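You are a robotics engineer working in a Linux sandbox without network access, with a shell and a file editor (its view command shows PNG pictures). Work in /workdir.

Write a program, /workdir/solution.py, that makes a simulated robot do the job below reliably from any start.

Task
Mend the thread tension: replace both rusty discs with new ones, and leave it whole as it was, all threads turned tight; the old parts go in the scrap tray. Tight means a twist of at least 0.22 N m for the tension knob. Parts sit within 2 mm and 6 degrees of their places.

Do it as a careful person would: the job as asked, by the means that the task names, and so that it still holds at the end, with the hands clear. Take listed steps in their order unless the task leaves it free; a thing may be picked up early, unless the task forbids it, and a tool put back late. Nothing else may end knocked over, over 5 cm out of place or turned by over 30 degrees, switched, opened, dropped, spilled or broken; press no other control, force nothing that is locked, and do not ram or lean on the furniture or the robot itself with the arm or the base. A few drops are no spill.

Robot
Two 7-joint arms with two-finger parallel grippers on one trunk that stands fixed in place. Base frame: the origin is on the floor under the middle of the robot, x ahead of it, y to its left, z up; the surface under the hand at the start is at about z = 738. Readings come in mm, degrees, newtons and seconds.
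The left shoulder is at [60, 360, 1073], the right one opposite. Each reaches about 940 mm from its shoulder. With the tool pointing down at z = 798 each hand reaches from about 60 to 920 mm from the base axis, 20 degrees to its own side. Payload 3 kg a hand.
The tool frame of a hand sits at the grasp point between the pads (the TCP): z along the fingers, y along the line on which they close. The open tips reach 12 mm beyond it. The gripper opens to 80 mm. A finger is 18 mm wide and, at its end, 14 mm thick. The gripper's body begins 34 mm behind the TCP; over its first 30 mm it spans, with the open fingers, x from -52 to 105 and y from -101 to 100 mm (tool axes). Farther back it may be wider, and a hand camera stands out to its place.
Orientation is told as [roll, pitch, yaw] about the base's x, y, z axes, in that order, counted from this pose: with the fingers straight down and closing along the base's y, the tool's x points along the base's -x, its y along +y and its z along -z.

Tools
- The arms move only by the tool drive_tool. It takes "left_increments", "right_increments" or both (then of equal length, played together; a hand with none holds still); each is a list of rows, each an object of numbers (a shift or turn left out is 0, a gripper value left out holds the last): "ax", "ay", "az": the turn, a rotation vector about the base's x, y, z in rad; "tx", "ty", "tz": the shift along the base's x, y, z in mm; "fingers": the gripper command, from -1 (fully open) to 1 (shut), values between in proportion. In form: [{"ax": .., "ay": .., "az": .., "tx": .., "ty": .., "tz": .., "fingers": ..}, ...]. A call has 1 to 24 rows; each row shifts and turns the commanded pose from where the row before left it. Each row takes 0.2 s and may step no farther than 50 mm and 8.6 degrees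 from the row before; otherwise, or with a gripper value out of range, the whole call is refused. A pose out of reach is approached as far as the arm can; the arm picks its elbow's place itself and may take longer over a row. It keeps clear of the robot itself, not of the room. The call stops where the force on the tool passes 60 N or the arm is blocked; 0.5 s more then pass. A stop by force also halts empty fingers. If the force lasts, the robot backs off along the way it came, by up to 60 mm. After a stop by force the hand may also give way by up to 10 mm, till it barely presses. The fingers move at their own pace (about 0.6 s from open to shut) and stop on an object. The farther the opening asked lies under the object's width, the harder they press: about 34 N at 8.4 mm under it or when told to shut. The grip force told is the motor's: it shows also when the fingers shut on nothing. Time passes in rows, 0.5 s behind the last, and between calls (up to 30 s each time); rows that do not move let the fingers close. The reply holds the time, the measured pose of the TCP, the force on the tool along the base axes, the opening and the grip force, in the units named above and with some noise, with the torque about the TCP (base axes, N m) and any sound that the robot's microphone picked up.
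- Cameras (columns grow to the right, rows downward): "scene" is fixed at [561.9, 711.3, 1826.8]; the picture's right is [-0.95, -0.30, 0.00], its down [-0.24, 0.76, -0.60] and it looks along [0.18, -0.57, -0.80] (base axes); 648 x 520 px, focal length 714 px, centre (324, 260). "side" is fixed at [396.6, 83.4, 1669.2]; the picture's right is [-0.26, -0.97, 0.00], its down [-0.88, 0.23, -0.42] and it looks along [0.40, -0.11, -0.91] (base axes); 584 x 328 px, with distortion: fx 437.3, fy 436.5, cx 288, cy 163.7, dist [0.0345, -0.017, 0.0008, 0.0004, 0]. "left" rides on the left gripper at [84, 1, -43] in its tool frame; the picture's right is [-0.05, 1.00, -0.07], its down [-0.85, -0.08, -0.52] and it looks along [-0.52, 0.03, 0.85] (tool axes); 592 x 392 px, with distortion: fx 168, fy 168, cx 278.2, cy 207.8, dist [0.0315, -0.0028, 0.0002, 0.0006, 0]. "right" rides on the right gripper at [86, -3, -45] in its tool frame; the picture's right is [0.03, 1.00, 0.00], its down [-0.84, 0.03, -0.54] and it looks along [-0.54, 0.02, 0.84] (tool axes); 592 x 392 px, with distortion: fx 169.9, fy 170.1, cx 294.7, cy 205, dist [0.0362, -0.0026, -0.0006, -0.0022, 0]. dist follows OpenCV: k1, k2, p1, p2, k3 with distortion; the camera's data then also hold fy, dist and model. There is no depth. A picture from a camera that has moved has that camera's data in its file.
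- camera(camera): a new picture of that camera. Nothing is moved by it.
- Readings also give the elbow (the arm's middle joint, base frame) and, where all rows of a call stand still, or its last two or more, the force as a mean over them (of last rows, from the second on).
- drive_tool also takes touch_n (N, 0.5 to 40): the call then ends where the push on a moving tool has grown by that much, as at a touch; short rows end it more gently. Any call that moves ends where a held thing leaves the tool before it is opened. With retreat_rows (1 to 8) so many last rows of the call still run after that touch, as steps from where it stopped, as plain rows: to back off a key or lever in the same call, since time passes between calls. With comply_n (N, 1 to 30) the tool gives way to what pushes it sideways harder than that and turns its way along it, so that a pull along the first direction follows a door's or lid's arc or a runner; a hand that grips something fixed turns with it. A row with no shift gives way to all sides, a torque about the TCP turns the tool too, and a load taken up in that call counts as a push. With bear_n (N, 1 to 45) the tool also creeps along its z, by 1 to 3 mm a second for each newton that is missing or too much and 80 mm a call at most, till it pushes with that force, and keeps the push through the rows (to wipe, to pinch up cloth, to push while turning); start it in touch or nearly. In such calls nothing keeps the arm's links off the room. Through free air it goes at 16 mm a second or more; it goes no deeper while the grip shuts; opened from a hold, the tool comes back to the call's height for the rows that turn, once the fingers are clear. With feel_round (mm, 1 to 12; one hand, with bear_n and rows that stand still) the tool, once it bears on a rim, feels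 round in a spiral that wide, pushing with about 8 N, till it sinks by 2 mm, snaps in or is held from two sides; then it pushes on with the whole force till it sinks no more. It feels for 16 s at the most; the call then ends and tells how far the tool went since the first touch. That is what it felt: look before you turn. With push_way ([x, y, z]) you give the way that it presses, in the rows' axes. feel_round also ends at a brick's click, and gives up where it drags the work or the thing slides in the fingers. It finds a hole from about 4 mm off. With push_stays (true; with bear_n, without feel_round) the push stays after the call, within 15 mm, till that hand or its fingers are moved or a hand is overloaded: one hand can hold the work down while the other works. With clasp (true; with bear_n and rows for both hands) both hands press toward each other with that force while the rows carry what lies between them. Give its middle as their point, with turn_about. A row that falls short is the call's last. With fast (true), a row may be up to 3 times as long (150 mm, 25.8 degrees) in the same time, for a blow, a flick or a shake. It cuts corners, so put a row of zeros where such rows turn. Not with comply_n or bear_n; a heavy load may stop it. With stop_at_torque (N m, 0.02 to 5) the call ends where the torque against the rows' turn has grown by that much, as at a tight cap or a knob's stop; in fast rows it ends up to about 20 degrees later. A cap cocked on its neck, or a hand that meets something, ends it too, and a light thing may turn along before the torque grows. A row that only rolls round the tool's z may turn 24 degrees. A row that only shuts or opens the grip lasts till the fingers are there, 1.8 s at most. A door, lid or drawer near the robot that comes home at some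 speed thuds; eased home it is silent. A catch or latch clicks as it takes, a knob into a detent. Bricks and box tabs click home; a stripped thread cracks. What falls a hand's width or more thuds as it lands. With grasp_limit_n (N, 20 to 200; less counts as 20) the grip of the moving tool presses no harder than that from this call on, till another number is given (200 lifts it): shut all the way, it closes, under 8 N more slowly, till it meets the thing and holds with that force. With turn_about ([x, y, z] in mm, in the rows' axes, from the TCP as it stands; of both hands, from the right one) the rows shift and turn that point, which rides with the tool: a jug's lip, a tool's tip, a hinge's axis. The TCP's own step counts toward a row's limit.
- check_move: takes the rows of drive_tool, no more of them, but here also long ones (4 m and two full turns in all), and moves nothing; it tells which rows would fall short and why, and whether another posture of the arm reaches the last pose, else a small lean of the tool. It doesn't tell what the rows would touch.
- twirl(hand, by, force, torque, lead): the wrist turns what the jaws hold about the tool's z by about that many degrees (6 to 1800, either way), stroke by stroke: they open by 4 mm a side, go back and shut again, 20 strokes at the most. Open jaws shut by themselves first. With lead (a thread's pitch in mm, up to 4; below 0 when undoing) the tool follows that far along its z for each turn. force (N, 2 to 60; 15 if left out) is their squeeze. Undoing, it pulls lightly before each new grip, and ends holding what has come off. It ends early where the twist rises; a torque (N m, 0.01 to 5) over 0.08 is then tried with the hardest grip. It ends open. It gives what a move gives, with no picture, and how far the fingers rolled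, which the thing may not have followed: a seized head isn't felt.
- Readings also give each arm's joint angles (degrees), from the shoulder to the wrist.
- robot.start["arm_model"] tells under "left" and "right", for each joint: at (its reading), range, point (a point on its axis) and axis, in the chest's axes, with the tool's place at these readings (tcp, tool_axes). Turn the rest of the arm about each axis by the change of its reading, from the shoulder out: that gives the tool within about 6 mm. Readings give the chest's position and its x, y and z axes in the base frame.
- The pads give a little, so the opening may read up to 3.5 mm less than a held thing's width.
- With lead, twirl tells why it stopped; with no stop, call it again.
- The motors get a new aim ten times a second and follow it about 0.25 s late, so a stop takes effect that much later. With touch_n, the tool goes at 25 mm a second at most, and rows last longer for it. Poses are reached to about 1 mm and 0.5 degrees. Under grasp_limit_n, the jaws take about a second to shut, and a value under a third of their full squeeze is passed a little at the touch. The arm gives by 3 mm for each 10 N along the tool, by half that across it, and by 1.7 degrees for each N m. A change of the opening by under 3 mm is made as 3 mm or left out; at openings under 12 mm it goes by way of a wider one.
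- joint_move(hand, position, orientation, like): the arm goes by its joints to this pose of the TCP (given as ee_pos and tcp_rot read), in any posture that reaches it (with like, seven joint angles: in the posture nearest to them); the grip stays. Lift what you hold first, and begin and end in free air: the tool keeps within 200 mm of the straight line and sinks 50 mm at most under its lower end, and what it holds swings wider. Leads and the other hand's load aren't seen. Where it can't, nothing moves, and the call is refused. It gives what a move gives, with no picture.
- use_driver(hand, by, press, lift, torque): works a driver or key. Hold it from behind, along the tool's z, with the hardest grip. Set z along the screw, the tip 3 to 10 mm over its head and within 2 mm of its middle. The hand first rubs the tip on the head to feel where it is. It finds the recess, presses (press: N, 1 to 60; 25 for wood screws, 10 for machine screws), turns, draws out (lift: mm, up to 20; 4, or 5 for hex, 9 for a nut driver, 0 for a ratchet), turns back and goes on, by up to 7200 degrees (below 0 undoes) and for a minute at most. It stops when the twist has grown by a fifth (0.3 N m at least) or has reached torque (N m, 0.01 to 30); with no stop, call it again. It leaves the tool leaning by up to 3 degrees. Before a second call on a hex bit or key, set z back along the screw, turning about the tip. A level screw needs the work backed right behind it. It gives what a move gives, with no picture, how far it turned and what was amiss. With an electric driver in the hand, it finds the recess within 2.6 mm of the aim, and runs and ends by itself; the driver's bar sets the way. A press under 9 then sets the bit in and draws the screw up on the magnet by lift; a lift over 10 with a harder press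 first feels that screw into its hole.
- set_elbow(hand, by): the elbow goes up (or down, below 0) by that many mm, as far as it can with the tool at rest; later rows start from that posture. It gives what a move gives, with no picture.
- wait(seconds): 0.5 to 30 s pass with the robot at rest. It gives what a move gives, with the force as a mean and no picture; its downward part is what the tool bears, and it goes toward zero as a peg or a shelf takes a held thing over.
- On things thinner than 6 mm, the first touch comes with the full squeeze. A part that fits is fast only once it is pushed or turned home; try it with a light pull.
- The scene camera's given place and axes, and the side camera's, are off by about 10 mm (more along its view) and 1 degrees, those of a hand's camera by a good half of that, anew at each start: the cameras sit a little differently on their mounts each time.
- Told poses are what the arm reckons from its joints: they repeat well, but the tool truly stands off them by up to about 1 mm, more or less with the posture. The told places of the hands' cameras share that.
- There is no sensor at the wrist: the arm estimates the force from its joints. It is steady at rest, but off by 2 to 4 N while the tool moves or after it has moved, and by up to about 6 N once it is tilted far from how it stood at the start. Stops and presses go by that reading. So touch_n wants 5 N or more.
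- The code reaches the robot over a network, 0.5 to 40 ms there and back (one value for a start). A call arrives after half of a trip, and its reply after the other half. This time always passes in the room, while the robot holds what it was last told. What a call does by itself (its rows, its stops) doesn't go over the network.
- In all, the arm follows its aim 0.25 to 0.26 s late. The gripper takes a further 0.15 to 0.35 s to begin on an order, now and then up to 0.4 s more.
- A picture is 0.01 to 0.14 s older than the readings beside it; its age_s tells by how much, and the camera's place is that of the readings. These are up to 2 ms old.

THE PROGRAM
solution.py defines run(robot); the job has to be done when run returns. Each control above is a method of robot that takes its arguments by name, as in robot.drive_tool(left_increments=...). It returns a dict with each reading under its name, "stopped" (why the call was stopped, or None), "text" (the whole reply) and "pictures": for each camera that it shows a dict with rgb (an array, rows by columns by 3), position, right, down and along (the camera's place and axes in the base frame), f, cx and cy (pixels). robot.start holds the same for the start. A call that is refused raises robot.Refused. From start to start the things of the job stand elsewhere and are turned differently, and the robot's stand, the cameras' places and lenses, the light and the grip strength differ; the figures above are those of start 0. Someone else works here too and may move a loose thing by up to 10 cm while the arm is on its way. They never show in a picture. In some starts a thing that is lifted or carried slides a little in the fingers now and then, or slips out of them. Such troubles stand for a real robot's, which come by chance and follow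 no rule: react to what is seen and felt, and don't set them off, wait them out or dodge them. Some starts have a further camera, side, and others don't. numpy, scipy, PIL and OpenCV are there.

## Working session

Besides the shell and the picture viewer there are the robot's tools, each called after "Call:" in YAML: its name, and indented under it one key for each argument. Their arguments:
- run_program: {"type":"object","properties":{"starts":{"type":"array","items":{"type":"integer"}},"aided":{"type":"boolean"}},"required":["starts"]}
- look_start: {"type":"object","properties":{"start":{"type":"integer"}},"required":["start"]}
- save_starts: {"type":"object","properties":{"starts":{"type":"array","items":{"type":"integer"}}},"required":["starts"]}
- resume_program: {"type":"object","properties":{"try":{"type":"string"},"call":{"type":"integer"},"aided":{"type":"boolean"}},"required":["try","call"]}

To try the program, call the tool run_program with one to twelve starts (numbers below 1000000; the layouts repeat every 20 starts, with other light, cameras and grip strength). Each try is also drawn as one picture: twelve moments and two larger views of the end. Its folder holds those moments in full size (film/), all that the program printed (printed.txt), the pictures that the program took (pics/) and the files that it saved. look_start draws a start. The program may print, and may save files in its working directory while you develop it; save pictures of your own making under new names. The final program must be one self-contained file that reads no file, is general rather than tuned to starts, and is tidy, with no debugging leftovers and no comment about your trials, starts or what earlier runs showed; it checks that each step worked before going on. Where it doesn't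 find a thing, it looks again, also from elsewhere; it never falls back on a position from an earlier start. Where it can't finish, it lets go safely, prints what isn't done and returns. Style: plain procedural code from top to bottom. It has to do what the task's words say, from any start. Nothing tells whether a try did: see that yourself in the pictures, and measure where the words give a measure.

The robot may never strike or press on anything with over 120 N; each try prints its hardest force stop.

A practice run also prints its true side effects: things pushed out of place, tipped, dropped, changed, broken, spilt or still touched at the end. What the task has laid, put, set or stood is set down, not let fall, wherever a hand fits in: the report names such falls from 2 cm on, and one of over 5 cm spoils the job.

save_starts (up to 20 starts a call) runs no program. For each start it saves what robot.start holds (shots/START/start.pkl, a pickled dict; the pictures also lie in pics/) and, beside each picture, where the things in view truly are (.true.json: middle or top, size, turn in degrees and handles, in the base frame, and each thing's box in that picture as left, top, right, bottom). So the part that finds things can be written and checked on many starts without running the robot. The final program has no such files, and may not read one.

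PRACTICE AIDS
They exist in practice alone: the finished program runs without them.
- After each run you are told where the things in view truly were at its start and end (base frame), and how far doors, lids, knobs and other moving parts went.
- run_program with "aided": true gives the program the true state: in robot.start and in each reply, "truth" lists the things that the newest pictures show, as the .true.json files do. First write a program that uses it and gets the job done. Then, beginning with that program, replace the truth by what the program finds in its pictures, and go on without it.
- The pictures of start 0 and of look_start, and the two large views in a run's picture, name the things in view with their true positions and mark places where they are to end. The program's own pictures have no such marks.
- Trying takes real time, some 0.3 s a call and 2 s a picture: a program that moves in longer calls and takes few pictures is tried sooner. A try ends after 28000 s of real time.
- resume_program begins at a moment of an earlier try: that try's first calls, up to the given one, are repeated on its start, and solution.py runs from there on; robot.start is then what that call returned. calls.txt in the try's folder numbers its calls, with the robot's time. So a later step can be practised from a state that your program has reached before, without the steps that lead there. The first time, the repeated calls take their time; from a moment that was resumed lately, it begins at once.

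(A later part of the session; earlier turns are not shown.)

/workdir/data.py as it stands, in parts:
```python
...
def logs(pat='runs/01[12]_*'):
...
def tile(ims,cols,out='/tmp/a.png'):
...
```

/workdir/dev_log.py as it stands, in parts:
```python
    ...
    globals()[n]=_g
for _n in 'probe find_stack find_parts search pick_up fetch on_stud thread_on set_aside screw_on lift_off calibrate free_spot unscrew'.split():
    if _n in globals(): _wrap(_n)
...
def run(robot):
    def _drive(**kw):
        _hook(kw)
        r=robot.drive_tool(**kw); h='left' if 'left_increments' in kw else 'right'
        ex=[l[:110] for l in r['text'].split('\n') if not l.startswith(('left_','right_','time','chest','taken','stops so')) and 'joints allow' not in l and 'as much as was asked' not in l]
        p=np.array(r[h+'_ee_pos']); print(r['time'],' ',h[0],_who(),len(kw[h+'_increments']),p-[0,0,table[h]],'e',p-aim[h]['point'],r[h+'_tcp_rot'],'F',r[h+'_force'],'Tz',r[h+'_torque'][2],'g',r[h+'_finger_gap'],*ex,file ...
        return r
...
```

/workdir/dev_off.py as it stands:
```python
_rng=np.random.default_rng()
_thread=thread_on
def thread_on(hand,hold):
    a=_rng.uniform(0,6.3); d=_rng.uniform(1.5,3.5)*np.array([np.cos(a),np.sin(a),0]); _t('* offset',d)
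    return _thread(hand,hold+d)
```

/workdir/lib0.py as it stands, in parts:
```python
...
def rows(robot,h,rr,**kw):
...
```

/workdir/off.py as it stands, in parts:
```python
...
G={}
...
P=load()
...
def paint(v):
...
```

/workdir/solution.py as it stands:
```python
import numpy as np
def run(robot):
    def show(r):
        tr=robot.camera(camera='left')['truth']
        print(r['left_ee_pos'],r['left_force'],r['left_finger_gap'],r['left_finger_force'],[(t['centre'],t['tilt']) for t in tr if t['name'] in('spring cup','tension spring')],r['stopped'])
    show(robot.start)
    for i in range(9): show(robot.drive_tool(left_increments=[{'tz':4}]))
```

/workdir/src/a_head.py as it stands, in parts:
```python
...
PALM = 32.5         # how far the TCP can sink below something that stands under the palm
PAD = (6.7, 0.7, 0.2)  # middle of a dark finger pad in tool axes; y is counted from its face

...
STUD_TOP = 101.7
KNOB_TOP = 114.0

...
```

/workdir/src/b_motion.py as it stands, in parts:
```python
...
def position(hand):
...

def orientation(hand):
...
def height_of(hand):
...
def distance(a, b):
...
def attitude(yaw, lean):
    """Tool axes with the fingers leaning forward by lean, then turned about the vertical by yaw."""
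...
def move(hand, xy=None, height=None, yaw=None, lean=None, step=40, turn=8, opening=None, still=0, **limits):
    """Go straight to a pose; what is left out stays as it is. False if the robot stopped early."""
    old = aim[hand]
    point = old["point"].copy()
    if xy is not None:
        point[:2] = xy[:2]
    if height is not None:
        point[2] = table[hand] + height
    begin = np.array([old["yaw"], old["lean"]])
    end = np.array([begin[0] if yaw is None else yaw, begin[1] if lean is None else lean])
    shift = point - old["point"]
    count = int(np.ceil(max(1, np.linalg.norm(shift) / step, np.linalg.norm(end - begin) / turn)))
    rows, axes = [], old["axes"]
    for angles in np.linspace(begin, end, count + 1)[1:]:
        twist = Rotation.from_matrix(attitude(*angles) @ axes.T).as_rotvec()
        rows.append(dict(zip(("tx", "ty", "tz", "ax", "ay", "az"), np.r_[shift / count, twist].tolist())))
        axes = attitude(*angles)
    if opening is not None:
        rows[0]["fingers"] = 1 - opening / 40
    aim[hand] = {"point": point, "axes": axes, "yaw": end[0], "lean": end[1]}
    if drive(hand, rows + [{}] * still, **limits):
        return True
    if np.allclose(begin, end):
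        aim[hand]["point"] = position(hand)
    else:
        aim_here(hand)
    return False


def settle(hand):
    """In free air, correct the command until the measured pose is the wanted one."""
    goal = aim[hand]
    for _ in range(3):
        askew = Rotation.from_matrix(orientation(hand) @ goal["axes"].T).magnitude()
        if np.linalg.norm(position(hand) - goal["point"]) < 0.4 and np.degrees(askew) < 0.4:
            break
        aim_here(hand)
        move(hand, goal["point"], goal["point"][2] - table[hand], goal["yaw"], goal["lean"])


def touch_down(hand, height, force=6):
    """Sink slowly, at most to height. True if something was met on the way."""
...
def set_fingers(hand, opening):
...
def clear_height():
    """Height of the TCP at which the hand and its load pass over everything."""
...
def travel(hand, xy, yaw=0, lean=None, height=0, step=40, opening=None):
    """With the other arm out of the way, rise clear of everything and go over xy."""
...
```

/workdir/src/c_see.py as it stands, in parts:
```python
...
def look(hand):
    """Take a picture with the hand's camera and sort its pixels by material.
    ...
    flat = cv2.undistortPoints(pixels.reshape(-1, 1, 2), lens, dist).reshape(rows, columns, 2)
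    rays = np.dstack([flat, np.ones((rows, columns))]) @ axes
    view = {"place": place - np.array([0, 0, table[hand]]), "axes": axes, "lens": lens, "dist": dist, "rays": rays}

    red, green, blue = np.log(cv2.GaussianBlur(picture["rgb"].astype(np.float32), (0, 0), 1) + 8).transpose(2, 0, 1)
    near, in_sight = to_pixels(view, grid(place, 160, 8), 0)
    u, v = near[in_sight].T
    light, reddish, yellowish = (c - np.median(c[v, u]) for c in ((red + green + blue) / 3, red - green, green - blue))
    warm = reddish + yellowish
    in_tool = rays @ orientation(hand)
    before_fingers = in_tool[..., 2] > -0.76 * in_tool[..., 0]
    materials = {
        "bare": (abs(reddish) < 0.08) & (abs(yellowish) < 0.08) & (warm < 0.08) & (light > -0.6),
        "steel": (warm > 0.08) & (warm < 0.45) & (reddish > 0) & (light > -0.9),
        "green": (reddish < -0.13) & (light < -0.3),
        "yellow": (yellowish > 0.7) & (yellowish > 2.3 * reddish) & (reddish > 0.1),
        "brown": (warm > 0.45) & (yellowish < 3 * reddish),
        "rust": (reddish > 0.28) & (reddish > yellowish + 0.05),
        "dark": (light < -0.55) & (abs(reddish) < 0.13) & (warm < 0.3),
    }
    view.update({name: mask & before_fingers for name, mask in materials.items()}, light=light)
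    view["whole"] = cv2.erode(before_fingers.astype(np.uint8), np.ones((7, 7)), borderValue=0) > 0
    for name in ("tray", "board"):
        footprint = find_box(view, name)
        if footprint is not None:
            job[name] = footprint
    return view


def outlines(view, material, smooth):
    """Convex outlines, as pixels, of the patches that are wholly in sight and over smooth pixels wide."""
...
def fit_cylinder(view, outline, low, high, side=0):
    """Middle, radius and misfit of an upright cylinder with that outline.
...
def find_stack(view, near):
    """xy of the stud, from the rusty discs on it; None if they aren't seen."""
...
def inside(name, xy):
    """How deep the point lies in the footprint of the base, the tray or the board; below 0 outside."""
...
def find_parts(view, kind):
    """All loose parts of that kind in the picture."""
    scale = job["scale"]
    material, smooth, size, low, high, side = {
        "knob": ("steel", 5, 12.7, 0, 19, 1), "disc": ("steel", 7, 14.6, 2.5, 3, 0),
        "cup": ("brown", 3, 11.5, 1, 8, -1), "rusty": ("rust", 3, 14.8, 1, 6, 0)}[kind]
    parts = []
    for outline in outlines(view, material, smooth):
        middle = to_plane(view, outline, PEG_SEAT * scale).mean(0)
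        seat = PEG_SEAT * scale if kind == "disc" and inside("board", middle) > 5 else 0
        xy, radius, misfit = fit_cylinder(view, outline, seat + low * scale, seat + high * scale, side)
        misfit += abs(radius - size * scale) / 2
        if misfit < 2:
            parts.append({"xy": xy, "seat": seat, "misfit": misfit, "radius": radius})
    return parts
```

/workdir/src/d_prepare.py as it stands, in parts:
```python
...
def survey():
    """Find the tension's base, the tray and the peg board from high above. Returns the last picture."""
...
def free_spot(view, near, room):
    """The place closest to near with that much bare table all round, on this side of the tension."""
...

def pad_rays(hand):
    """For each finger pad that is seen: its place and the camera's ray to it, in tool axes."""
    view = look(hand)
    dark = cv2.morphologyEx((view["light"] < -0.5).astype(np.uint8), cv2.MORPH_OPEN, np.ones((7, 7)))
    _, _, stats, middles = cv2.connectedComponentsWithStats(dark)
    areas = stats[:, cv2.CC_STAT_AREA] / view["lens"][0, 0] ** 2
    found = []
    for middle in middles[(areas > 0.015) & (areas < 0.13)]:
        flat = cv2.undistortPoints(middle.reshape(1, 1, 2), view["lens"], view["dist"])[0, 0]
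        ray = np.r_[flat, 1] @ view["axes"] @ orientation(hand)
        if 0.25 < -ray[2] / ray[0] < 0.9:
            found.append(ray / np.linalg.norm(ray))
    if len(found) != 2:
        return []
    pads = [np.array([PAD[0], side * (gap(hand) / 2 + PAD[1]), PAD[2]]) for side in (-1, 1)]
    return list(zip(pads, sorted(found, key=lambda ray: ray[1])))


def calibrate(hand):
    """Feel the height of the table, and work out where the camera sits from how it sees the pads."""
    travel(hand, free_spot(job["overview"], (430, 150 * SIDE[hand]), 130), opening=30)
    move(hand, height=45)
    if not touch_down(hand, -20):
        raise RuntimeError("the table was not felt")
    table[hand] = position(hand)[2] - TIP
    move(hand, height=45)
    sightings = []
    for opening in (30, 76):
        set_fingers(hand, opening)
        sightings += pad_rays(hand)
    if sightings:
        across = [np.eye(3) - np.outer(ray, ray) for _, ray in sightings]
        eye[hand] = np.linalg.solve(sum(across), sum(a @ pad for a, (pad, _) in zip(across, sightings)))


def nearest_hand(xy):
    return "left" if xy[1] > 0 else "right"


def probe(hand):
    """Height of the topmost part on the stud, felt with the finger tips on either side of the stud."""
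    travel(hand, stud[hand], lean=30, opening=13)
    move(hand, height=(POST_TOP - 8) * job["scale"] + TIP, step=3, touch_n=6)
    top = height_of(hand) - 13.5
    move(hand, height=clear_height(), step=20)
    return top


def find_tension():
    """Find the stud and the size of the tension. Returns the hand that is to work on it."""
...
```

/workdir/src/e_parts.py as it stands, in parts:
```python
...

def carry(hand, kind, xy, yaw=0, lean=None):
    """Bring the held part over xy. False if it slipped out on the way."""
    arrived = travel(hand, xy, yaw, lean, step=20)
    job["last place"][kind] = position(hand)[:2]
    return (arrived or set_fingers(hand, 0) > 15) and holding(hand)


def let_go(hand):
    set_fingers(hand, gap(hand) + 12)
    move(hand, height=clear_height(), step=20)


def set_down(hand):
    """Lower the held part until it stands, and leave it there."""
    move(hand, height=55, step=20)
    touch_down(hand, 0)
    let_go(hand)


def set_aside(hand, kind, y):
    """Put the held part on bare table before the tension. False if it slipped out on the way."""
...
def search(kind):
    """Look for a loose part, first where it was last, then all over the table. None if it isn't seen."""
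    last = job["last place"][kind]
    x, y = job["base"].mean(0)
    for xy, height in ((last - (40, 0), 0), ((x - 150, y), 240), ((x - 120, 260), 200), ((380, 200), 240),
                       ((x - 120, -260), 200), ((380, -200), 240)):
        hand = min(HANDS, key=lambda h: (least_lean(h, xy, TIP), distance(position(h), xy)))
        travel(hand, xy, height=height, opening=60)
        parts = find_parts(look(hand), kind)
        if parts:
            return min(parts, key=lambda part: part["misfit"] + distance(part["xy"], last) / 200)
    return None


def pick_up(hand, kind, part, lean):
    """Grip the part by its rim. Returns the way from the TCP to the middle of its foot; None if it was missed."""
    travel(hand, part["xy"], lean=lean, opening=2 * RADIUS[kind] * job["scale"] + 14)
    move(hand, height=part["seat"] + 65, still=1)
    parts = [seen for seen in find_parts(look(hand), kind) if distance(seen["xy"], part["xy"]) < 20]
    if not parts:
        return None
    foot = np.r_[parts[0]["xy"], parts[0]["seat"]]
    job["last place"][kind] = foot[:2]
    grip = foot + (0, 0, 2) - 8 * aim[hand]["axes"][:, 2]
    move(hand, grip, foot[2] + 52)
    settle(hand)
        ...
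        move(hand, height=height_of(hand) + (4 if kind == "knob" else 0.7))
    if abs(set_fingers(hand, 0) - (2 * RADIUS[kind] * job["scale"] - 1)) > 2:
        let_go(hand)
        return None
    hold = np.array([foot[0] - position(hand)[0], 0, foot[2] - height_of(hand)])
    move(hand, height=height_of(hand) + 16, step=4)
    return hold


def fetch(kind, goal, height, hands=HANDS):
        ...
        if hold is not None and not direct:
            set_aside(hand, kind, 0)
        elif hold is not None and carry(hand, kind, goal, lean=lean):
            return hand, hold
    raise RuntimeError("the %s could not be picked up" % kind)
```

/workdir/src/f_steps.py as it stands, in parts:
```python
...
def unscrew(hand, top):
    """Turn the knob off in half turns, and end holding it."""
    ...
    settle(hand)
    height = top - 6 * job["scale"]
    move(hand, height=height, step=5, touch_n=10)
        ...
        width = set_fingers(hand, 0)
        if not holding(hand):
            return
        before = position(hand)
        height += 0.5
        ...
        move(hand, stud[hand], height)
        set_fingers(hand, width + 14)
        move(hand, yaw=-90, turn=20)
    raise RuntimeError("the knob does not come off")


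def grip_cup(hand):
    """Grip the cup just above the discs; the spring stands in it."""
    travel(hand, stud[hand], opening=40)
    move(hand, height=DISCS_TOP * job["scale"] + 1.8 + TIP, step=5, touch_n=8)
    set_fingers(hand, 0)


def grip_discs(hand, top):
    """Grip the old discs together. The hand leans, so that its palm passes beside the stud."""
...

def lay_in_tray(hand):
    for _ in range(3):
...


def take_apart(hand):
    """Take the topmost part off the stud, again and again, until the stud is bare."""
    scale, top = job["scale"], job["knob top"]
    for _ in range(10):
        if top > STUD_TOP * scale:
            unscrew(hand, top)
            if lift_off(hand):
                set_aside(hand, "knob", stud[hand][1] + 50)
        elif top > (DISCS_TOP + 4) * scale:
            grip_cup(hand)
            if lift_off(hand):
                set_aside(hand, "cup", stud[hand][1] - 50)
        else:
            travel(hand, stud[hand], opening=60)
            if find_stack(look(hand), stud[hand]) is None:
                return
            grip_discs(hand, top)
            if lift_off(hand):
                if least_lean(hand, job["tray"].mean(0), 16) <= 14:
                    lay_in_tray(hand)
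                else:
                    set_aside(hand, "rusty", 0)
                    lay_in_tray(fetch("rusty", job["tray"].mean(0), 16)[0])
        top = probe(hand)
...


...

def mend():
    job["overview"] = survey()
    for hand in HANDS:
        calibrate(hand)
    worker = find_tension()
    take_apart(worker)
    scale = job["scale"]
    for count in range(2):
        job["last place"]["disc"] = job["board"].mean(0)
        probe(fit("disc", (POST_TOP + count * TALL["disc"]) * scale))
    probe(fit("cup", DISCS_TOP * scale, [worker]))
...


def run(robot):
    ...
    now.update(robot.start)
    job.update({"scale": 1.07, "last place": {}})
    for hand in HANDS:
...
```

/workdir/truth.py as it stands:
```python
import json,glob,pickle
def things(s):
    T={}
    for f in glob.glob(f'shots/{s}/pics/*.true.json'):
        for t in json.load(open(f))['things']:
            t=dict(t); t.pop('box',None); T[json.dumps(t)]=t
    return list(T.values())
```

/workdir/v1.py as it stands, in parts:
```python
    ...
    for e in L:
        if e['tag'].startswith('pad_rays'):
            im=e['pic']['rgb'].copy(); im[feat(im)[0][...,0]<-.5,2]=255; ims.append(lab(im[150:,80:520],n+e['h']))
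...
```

View /tmp/a.png

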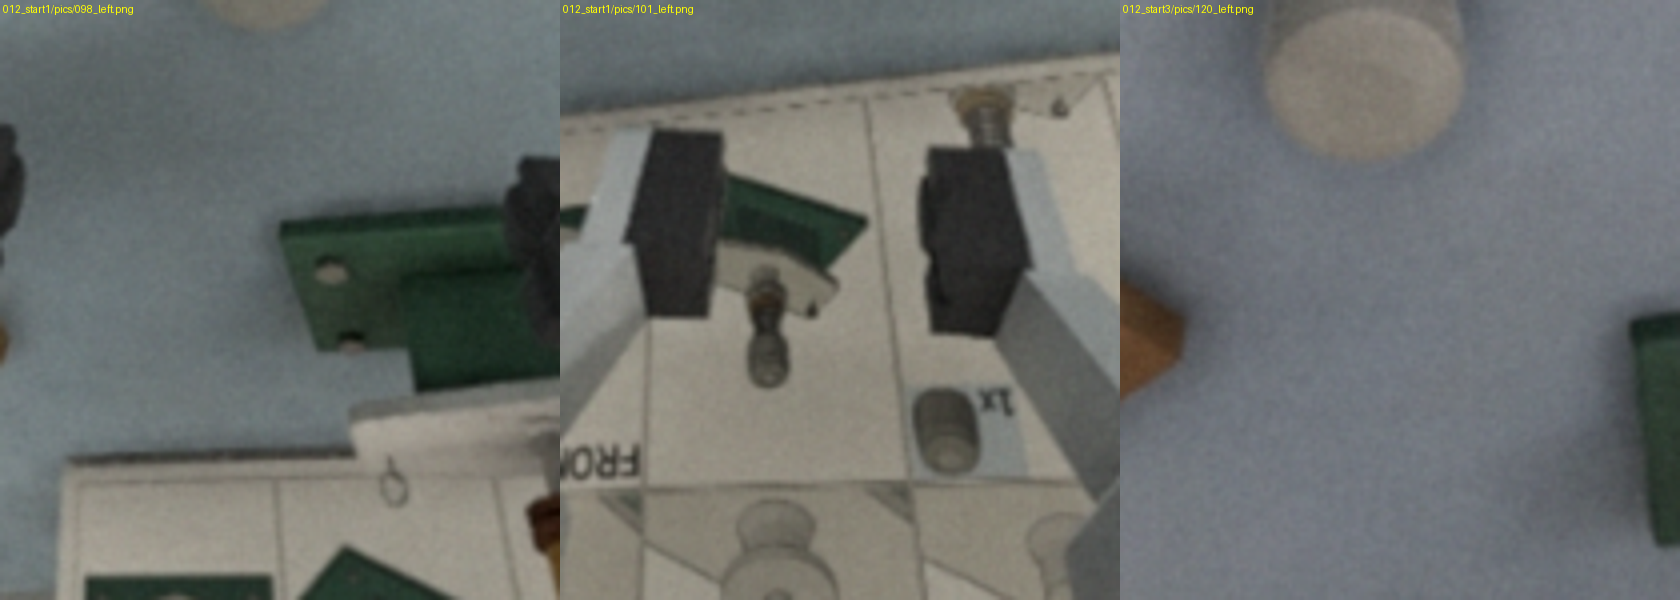

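```bash
cd /workdir && cat > ed.py <<'E'
import re,glob
def setfn(name,code):
    """replace (or delete) a top-level function in src/"""
    for f in sorted(glob.glob('/workdir/src/*.py')):
        s=open(f).read(); m=re.search(r'^def %s\(.*?(?=^def |^# -|\Z)'%name,s,re.S|re.M)
        if m:
            open(f,'w').write(s[:m.start()]+(code.strip('\n')+'\n\n\n' if code.strip() else '')+s[m.end():]); return
    raise SystemExit('no function '+name)
def sub(a,b):
    n=0
    for f in sorted(glob.glob('/workdir/src/*.py')):
        s=open(f).read(); n+=s.count(a); open(f,'w').write(s.replace(a,b))
    if n!=1: print('!! sub count',n,a[:60])
E
python3 - <<'E'
from ed import *
setfn('drive','''
def row(shift, twist):
    return dict(zip(("tx", "ty", "tz", "ax", "ay", "az"), np.r_[shift, twist].tolist()))


def drive(hand, rows, **limits):
    """Play the rows. False if the robot stopped early."""
    for first in range(0, len(rows), 24):
        now.update(bot.drive_tool(**{hand + "_increments": rows[first:first + 24]}, **limits))
        if now["stopped"]:
            return False
    return True
''')
sub('''        twist = Rotation.from_matrix(attitude(*angles) @ axes.T).as_rotvec()
        rows.append(dict(zip(("tx", "ty", "tz", "ax", "ay", "az"), np.r_[shift / count, twist].tolist())))
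''','''        rows.append(row(shift / count, Rotation.from_matrix(attitude(*angles) @ axes.T).as_rotvec()))
''')
setfn('settle','''
def settle(hand):
    """In free air, correct the command until the measured pose is the wanted one."""
    for _ in range(3):
        shift = aim[hand]["point"] - position(hand)
        twist = Rotation.from_matrix(aim[hand]["axes"] @ orientation(hand).T).as_rotvec()
        error = max(np.linalg.norm(shift), 2 * np.degrees(np.linalg.norm(twist)))
        if not 1 < error < 20:
            return
        drive(hand, [row((1 - 0.5 / error) * shift, (1 - 0.5 / error) * twist / max(1, error / 16))])
''')
setfn('least_lean','''
def least_lean(hand, xy, height, yaw=0):
    """The smallest lean of the tool with which the arm gets there; 90 if none will do."""
    to_shoulder = np.array([60 - xy[0], 360 * SIDE[hand] - xy[1], 1073 - table[hand] - height])
    for lean in range(40):
        along = to_shoulder @ attitude(yaw, lean)[:, 2]
        if np.hypot(along + 207, np.sqrt(to_shoulder @ to_shoulder - along ** 2) - 88) < 712:
            return lean
    return 90
''')
setfn('pad_rays','''
def pad_rays(hand):
    """For both finger pads: the pad's place and the camera's ray to it, in tool axes. Empty if they aren't seen."""
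    view = look(hand)
    dark = cv2.morphologyEx((view["light"] < -0.5).astype(np.uint8), cv2.MORPH_OPEN, np.ones((7, 7)))
    _, _, stats, middles = cv2.connectedComponentsWithStats(dark)
    areas = stats[:, cv2.CC_STAT_AREA] / view["lens"][0, 0] ** 2
    rays = []
    for middle in middles[(areas > 0.012) & (areas < 0.13)]:
        flat = cv2.undistortPoints(middle.reshape(1, 1, 2), view["lens"], view["dist"])[0, 0]
        ray = np.r_[flat, 1] @ view["axes"] @ orientation(hand)
        if 0.25 < -ray[2] / ray[0] < 0.9:
            rays.append(ray / -ray[0])
    rays = sorted(rays, key=lambda ray: -ray[2])[:2]
    if len(rays) < 2 or abs(rays[0][2] - rays[1][2]) > 0.04:
        return []
    rays.sort(key=lambda ray: ray[1])
    return [(np.array([PAD[0], side * (gap(hand) / 2 + PAD[1]), PAD[2]]), ray / np.linalg.norm(ray))
            for side, ray in zip((-1, 1), rays)]
''')
setfn('calibrate','''
def calibrate(hand):
    """Feel the height of the table, and work out where the camera sits from how it sees the pads."""
    for y in (150, 40, 260):
        travel(hand, free_spot(job["overview"], (420, y * SIDE[hand]), 130), opening=24)
        move(hand, height=45)
        if not touch_down(hand, -20):
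            continue
        table[hand] = position(hand)[2] - TIP
        move(hand, height=30)
        sightings = []
        for opening in (24, 76):
            set_fingers(hand, opening)
            sightings += pad_rays(hand)
        if len(sightings) == 4:
            across = [np.eye(3) - np.outer(ray, ray) for _, ray in sightings]
            eye[hand] = np.linalg.solve(sum(across), sum(a @ pad for a, (pad, _) in zip(across, sightings)))
            return
    raise RuntimeError("the %s hand could not be calibrated" % hand)
''')
sub('PAD = (6.7, 0.7, 0.2)','PAD = (3.0, 4.0, 2.0)')
sub('height_of(hand) - 13.5','height_of(hand) - 15')
sub('KNOB_TOP = 114.0','KNOB_TOP = 113.7')
sub('''        "cup": ("brown", 3, 11.5, 1, 8, -1), "rusty": ("rust", 3, 14.8, 1, 6, 0)}[kind]''','''        "cup": ("brown", 3, 11.5, 1, 8, -1), "rusty": ("rust", 3, 14.8, 1, 6, 0),
        "spring": ("dark", 3, 9.0, 1, 23, 0)}[kind]''')
sub('        if misfit < 2:','        if misfit < (5 if kind == "rusty" else 2):')
setfn('holding','''
def holding(hand, kind):
    """Whether the fingers stand as far apart as that part is wide."""
    return abs(gap(hand) + 1.3 - 2 * RADIUS[kind] * job["scale"]) < 3
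''')
setfn('carry','''
def carry(hand, kind, xy, yaw=0, lean=None):
    """Bring the held part over xy. False if it slipped out on the way."""
    arrived = travel(hand, xy, yaw, lean, step=20)
    job["last place"][kind] = position(hand)[:2]
    return arrived and holding(hand, kind)
''')
setfn('set_aside','''
def set_aside(hand, kind):
    """Put the held part on bare table before the tension."""
    spot = free_spot(job["overview"], stud[hand] + (-190, {"knob": 80, "spring": -80}.get(kind, 0)), 60)
    if carry(hand, kind, spot) and carry(hand, kind, free_spot(look(hand), spot, 55)):
        set_down(hand)
    elif kind == "cup" and holding(hand, "spring"):
        set_aside(hand, "spring")
''')
sub('set_aside(hand, kind, 0)','set_aside(hand, kind)')
sub('''            return hand, hold
''','''            return hand, hold
        elif kind == "cup" and holding(hand, "spring"):
            set_aside(hand, "spring")
''')
sub('''    if abs(set_fingers(hand, 0) - (2 * RADIUS[kind] * job["scale"] - 1)) > 2:
''','''    set_fingers(hand, 0)
    if not holding(hand, kind):
''')
sub('''    move(hand, height=height_of(hand) + 16, step=4)
    return hold
''','''    return hold if lift_off(hand, height_of(hand) + 20) else None
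''')
sub('last = job["last place"][kind]','last = job["last place"].get(kind, stud["left"] - (120, 0))')
setfn('lift_off','')
setfn('let_go','''
def let_go(hand):
    set_fingers(hand, min(max(gap(hand), 20) + 12, 46))
    move(hand, height=clear_height(), step=20)


def lift_off(hand, height):
    """Draw the gripped part straight up. False, with the hand open and clear, if it stayed behind."""
    if gap(hand) > 12 and move(hand, height=height, step=5, touch_n=20) and gap(hand) > 12:
        return True
    let_go(hand)
    return False
''')
setfn('grip_cup','''
def grip_cup(hand):
    """Grip the cup just above the discs; the spring stands in it."""
    travel(hand, stud[hand], opening=40)
    if move(hand, height=DISCS_TOP * job["scale"] + 1.3 + TIP, step=5, touch_n=8):
        settle(hand)
    set_fingers(hand, 0)
''')
setfn('lay_in_tray','''
def tray_pose(hand):
    """Where, and with what yaw, this hand lays something into the tray."""
    middle = job["tray"].mean(0)
    outward = (middle - (60, 360 * SIDE[hand])) / distance(middle, (60, 360 * SIDE[hand]))
    if least_lean(hand, middle, 18) <= 20:
        return middle, 0
    return middle - 12 * outward, float(np.clip(np.degrees(np.arcsin(outward[1])), -25, 25))


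def lay_in_tray(hand, lean):
    """Lay the held old disc or discs into the tray, or on the table if this arm doesn't reach the tray."""
    for _ in range(3):
        xy, yaw = tray_pose(hand)
        if least_lean(hand, xy, 18, yaw) > 20:
            break
        if not carry(hand, "rusty", xy, yaw, max(lean, least_lean(hand, xy, 18, yaw))):
            return
        look(hand)
        if inside("tray", xy) > 28:
            set_down(hand)
            return
    set_aside(hand, "rusty")
''')
setfn('take_apart','''
def take_apart(hand):
    """Take the topmost part off the stud, again and again, until the stud is bare. Returns the post's height."""
    scale, top = job["scale"], job["knob top"]
    for _ in range(14):
        if top > STUD_TOP * scale:
            unscrew(hand, top)
            if lift_off(hand, clear_height()):
                set_aside(hand, "knob")
        elif top > (DISCS_TOP + 4) * scale:
            grip_cup(hand)
            if lift_off(hand, clear_height()):
                set_aside(hand, "spring" if holding(hand, "spring") else "cup")
        else:
            travel(hand, stud[hand], opening=60)
            if find_stack(look(hand), stud[hand]) is None:
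                return top
            grip_discs(hand, top)
            if lift_off(hand, clear_height()):
                lay_in_tray(hand, 20)
        top = probe(hand)
    raise RuntimeError("the stud could not be cleared")
''')
sub('height = top - 6 * job["scale"]','height = top - 8 * job["scale"]')
sub('''        if not holding(hand):
            return
''','''        if not holding(hand, "knob"):
            return
''')
sub('''        set_fingers(hand, width + 14)
        move(hand, yaw=-90, turn=20)
''','''        set_fingers(hand, width + 14)
        move(hand, yaw=-90, turn=20)
        settle(hand)
''')
setfn('screw_on','''
def screw_on(hand):
    """Turn the knob on in half turns. True once two strokes in a row have met a firm twist."""
    height = (KNOB_TOP - 7) * job["scale"]
    travel(hand, stud[hand], opening=46)
    move(hand, height=height, step=5, touch_n=10)
    firm = 0
    for _ in range(30):
        move(hand, stud[hand], height, lean=0)
        move(hand, yaw=90, turn=20)
        settle(hand)
        width = set_fingers(hand, 0)
        if not holding(hand, "knob"):
            break
        move(hand, height=height - 1.5)
        move(hand, height=height - 2, yaw=-90, turn=12, stop_at_torque=0.55)
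        drive(hand, [{}] * 2)
        twist = now[hand + "_torque"][2]
        set_fingers(hand, width + 12)
        twist -= now[hand + "_torque"][2]
        firm = firm + 1 if twist > 0.3 else 0
        if firm == 2:
            break
    let_go(hand)
    return firm == 2


def put_together(hand, post):
    """Put on whatever the height of the stack says comes next, until the knob sits on the stud."""
    top = post
    for _ in range(12):
        stack = (top - post) / job["scale"]
        if stack < 1.5 * TALL["disc"]:
            job["last place"]["disc"] = job["board"].mean(0)
            fit("disc", top)
        elif stack < 2 * TALL["disc"] + TALL["cup"] / 2:
            fit("cup", top, [hand])
        elif stack < TALL["spring"]:
            fit("spring", top - TALL["cup"] / 2, [hand])
        elif top < STUD_TOP * job["scale"]:
            fit("knob", STUD_TOP * job["scale"] - 5, [hand])
        else:
            return
        top = probe(hand)
    raise RuntimeError("the parts are not all back on the stud")
''')
setfn('mend','''
def mend():
    job["overview"] = survey()
    for hand in HANDS:
        calibrate(hand)
    hand = find_tension()
    put_together(hand, take_apart(hand))
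    if not screw_on(hand) or probe(hand) > job["knob top"] + 1.5:
        raise RuntimeError("the knob is not tight")
''')
s=open('dev_log.py').read()
s=s.replace("and 'joints allow' not in l and 'as much as was asked' not in l]","and 'joints allow' not in l and 'as much as was asked' not in l and not l.startswith('stopped')]+(['STOP',r['stopped'][:70]] if r['stopped'] else [])")
open('dev_log.py','w').write(s)
E
cat > t5.py <<'E'
from off import *
def restore(e):
    for k in('eye','table','stud','job'): G[k].clear(); G[k].update(e[k])
    return view(e)
if __name__=='__main__':
  n,L=next(logs('runs/013_start4')); ims=[]
  for e in [e for e in L if 'search' in e['tag'] or 'pick_up' in e['tag']][:5]:
    v=restore(e); print(P.find_parts(v,'rusty'),[P.fit_cylinder(v,o,1,6) for o in P.outlines(v,'rust',3)]); ims+=[e['pic']['rgb'],paint(v)]
  tile(ims[:2]+ims[-2:],2)
E
python3 t5.py
```

```text
[] [(array([597.7,  27.3]), np.float64(5.93881929430625), 1.5563887383114192)]
[{'xy': array([602.6,  15.8]), 'seat': 0, 'misfit': np.float64(4.727601298893273), 'radius': np.float64(10.435018388000172)}] [(array([602.6,  15.9]), np.float64(10.465501969109184), 2.262342751997715)]
[] []
[{'xy': array([601.7,  20.7]), 'seat': 0, 'misfit': np.float64(1.0972190167836635), 'radius': np.float64(14.56714464376359)}] [(array([601.8,  20.6]), np.float64(14.648542165560132), 0.7280132263428745)]
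[] [(array([587.6,  19.6]), np.float64(1.4310599896773177), 0.5192087498474998)]
```

View /tmp/a.png

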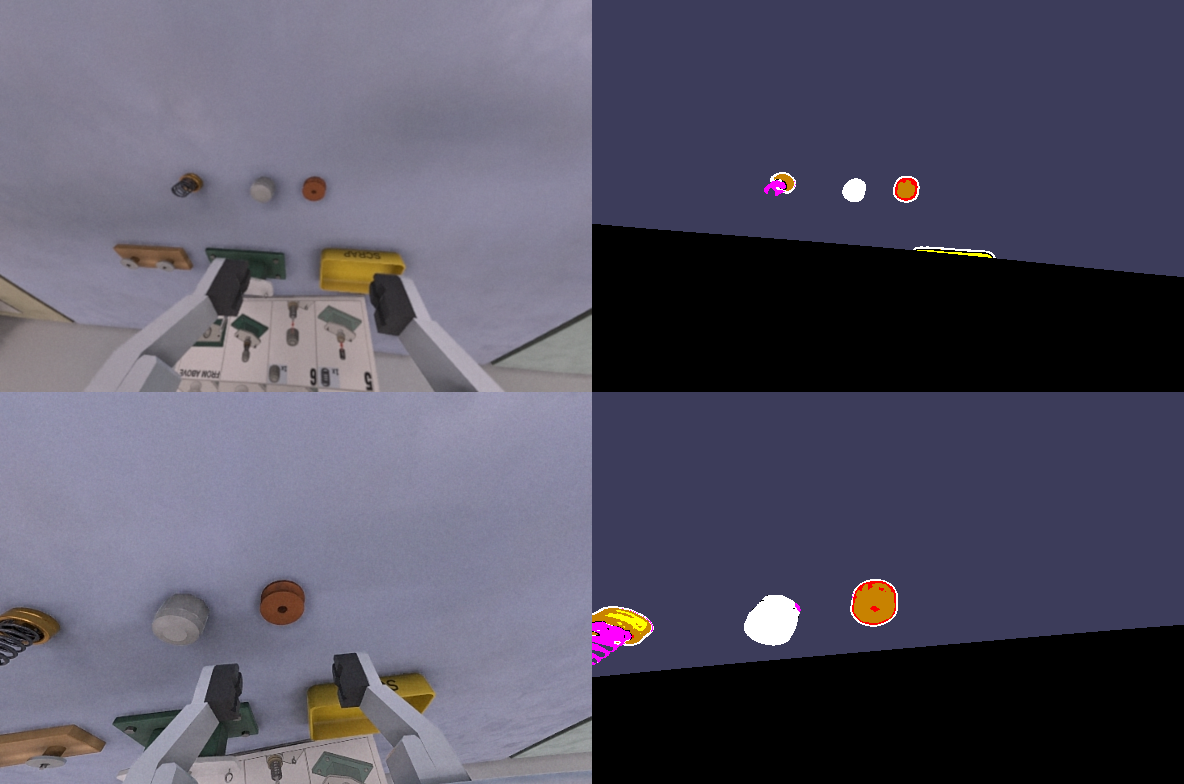

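```bash
cd /workdir && python3 - <<'E'
from ed import *
sub('''"rust": (reddish > 0.28) & (reddish > yellowish + 0.05),''','''"rust": (warm > 0.45) & (hue > job["rust hue"] - 0.07),''')
sub('''    warm = reddish + yellowish
''','''    warm = reddish + yellowish
    hue = reddish / np.maximum(warm, 0.1)
''')
sub('light=light)','light=light, hue=hue)')
sub('job.update({"scale": 1.07,','job.update({"scale": 1.07, "rust hue": 0.55,')
E
cat src/*.py dev_log.py dev_off.py > solution.py; python3 - <<'E'
from off import *
from truth import things
for s in range(20):
    Tt=things(s)+things(s+20); g=lambda n:[np.array(t['centre'][:2]) for t in Tt if t['name']==n and 'centre' in t]
    P.table.update(left=740,right=740); c=g('tension knob')[0]; h=P.nearest_hand(c); o=[s,h,P.least_lean(h,c,75),P.least_lean(h,c,12)]
    if g('scrap tray'): P.job['tray']=g('scrap tray')[0][None]; xy,yaw=P.tray_pose(h); o+=['tray',yaw,P.least_lean(h,xy,18,yaw)]
    print(*o,[[max(P.least_lean(f,d,32),P.least_lean(f,c,70)) for f in P.HANDS] for d in g('tension disc')[:2]])
E
```

```text
0 left 0 0 tray 0 0 [[90, 2], [90, 2]]
1 left 2 4 tray 0 0 [[90, 5], [90, 5]]
2 left 0 0 tray 0 0 [[38, 1], [90, 1]]
3 left 0 0 tray 0 0 [[13, 0], [90, 0]]
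4 right 0 0 tray 25.0 14 [[90, 0], [90, 0]]
5 right 0 0 tray 0 0 [[38, 0], [90, 0]]
6 left 0 0 tray 0 0 [[0, 0], [0, 0]]
7 right 0 0 tray 0 0 [[10, 18], [10, 35]]
8 left 0 0 tray 0 0 [[90, 0], [90, 0]]
9 left 0 0 tray 0 0 [[0, 17], [0, 17]]
10 left 0 0 tray 0 0 [[90, 3], [90, 2]]
11 left 0 0 tray 0 0 [[36, 25], [90, 25]]
12 right 0 0 tray 0 0 [[15, 0], [90, 0]]
13 right 0 0 tray 0 3 [[90, 0], [90, 0]]
14 left 0 0 tray 0 0 [[3, 0], [19, 0]]
15 right 0 0 tray 0 0 [[90, 0], [90, 0]]
16 left 0 0 tray 0 0 [[0, 0], [10, 0]]
17 right 0 0 tray 25.0 28 [[5, 0], [11, 0]]
18 right 0 0 tray 0 0 [[0, 0], [90, 0]]
19 right 0 0 tray 0 19 [[90, 0], [90, 0]]
```

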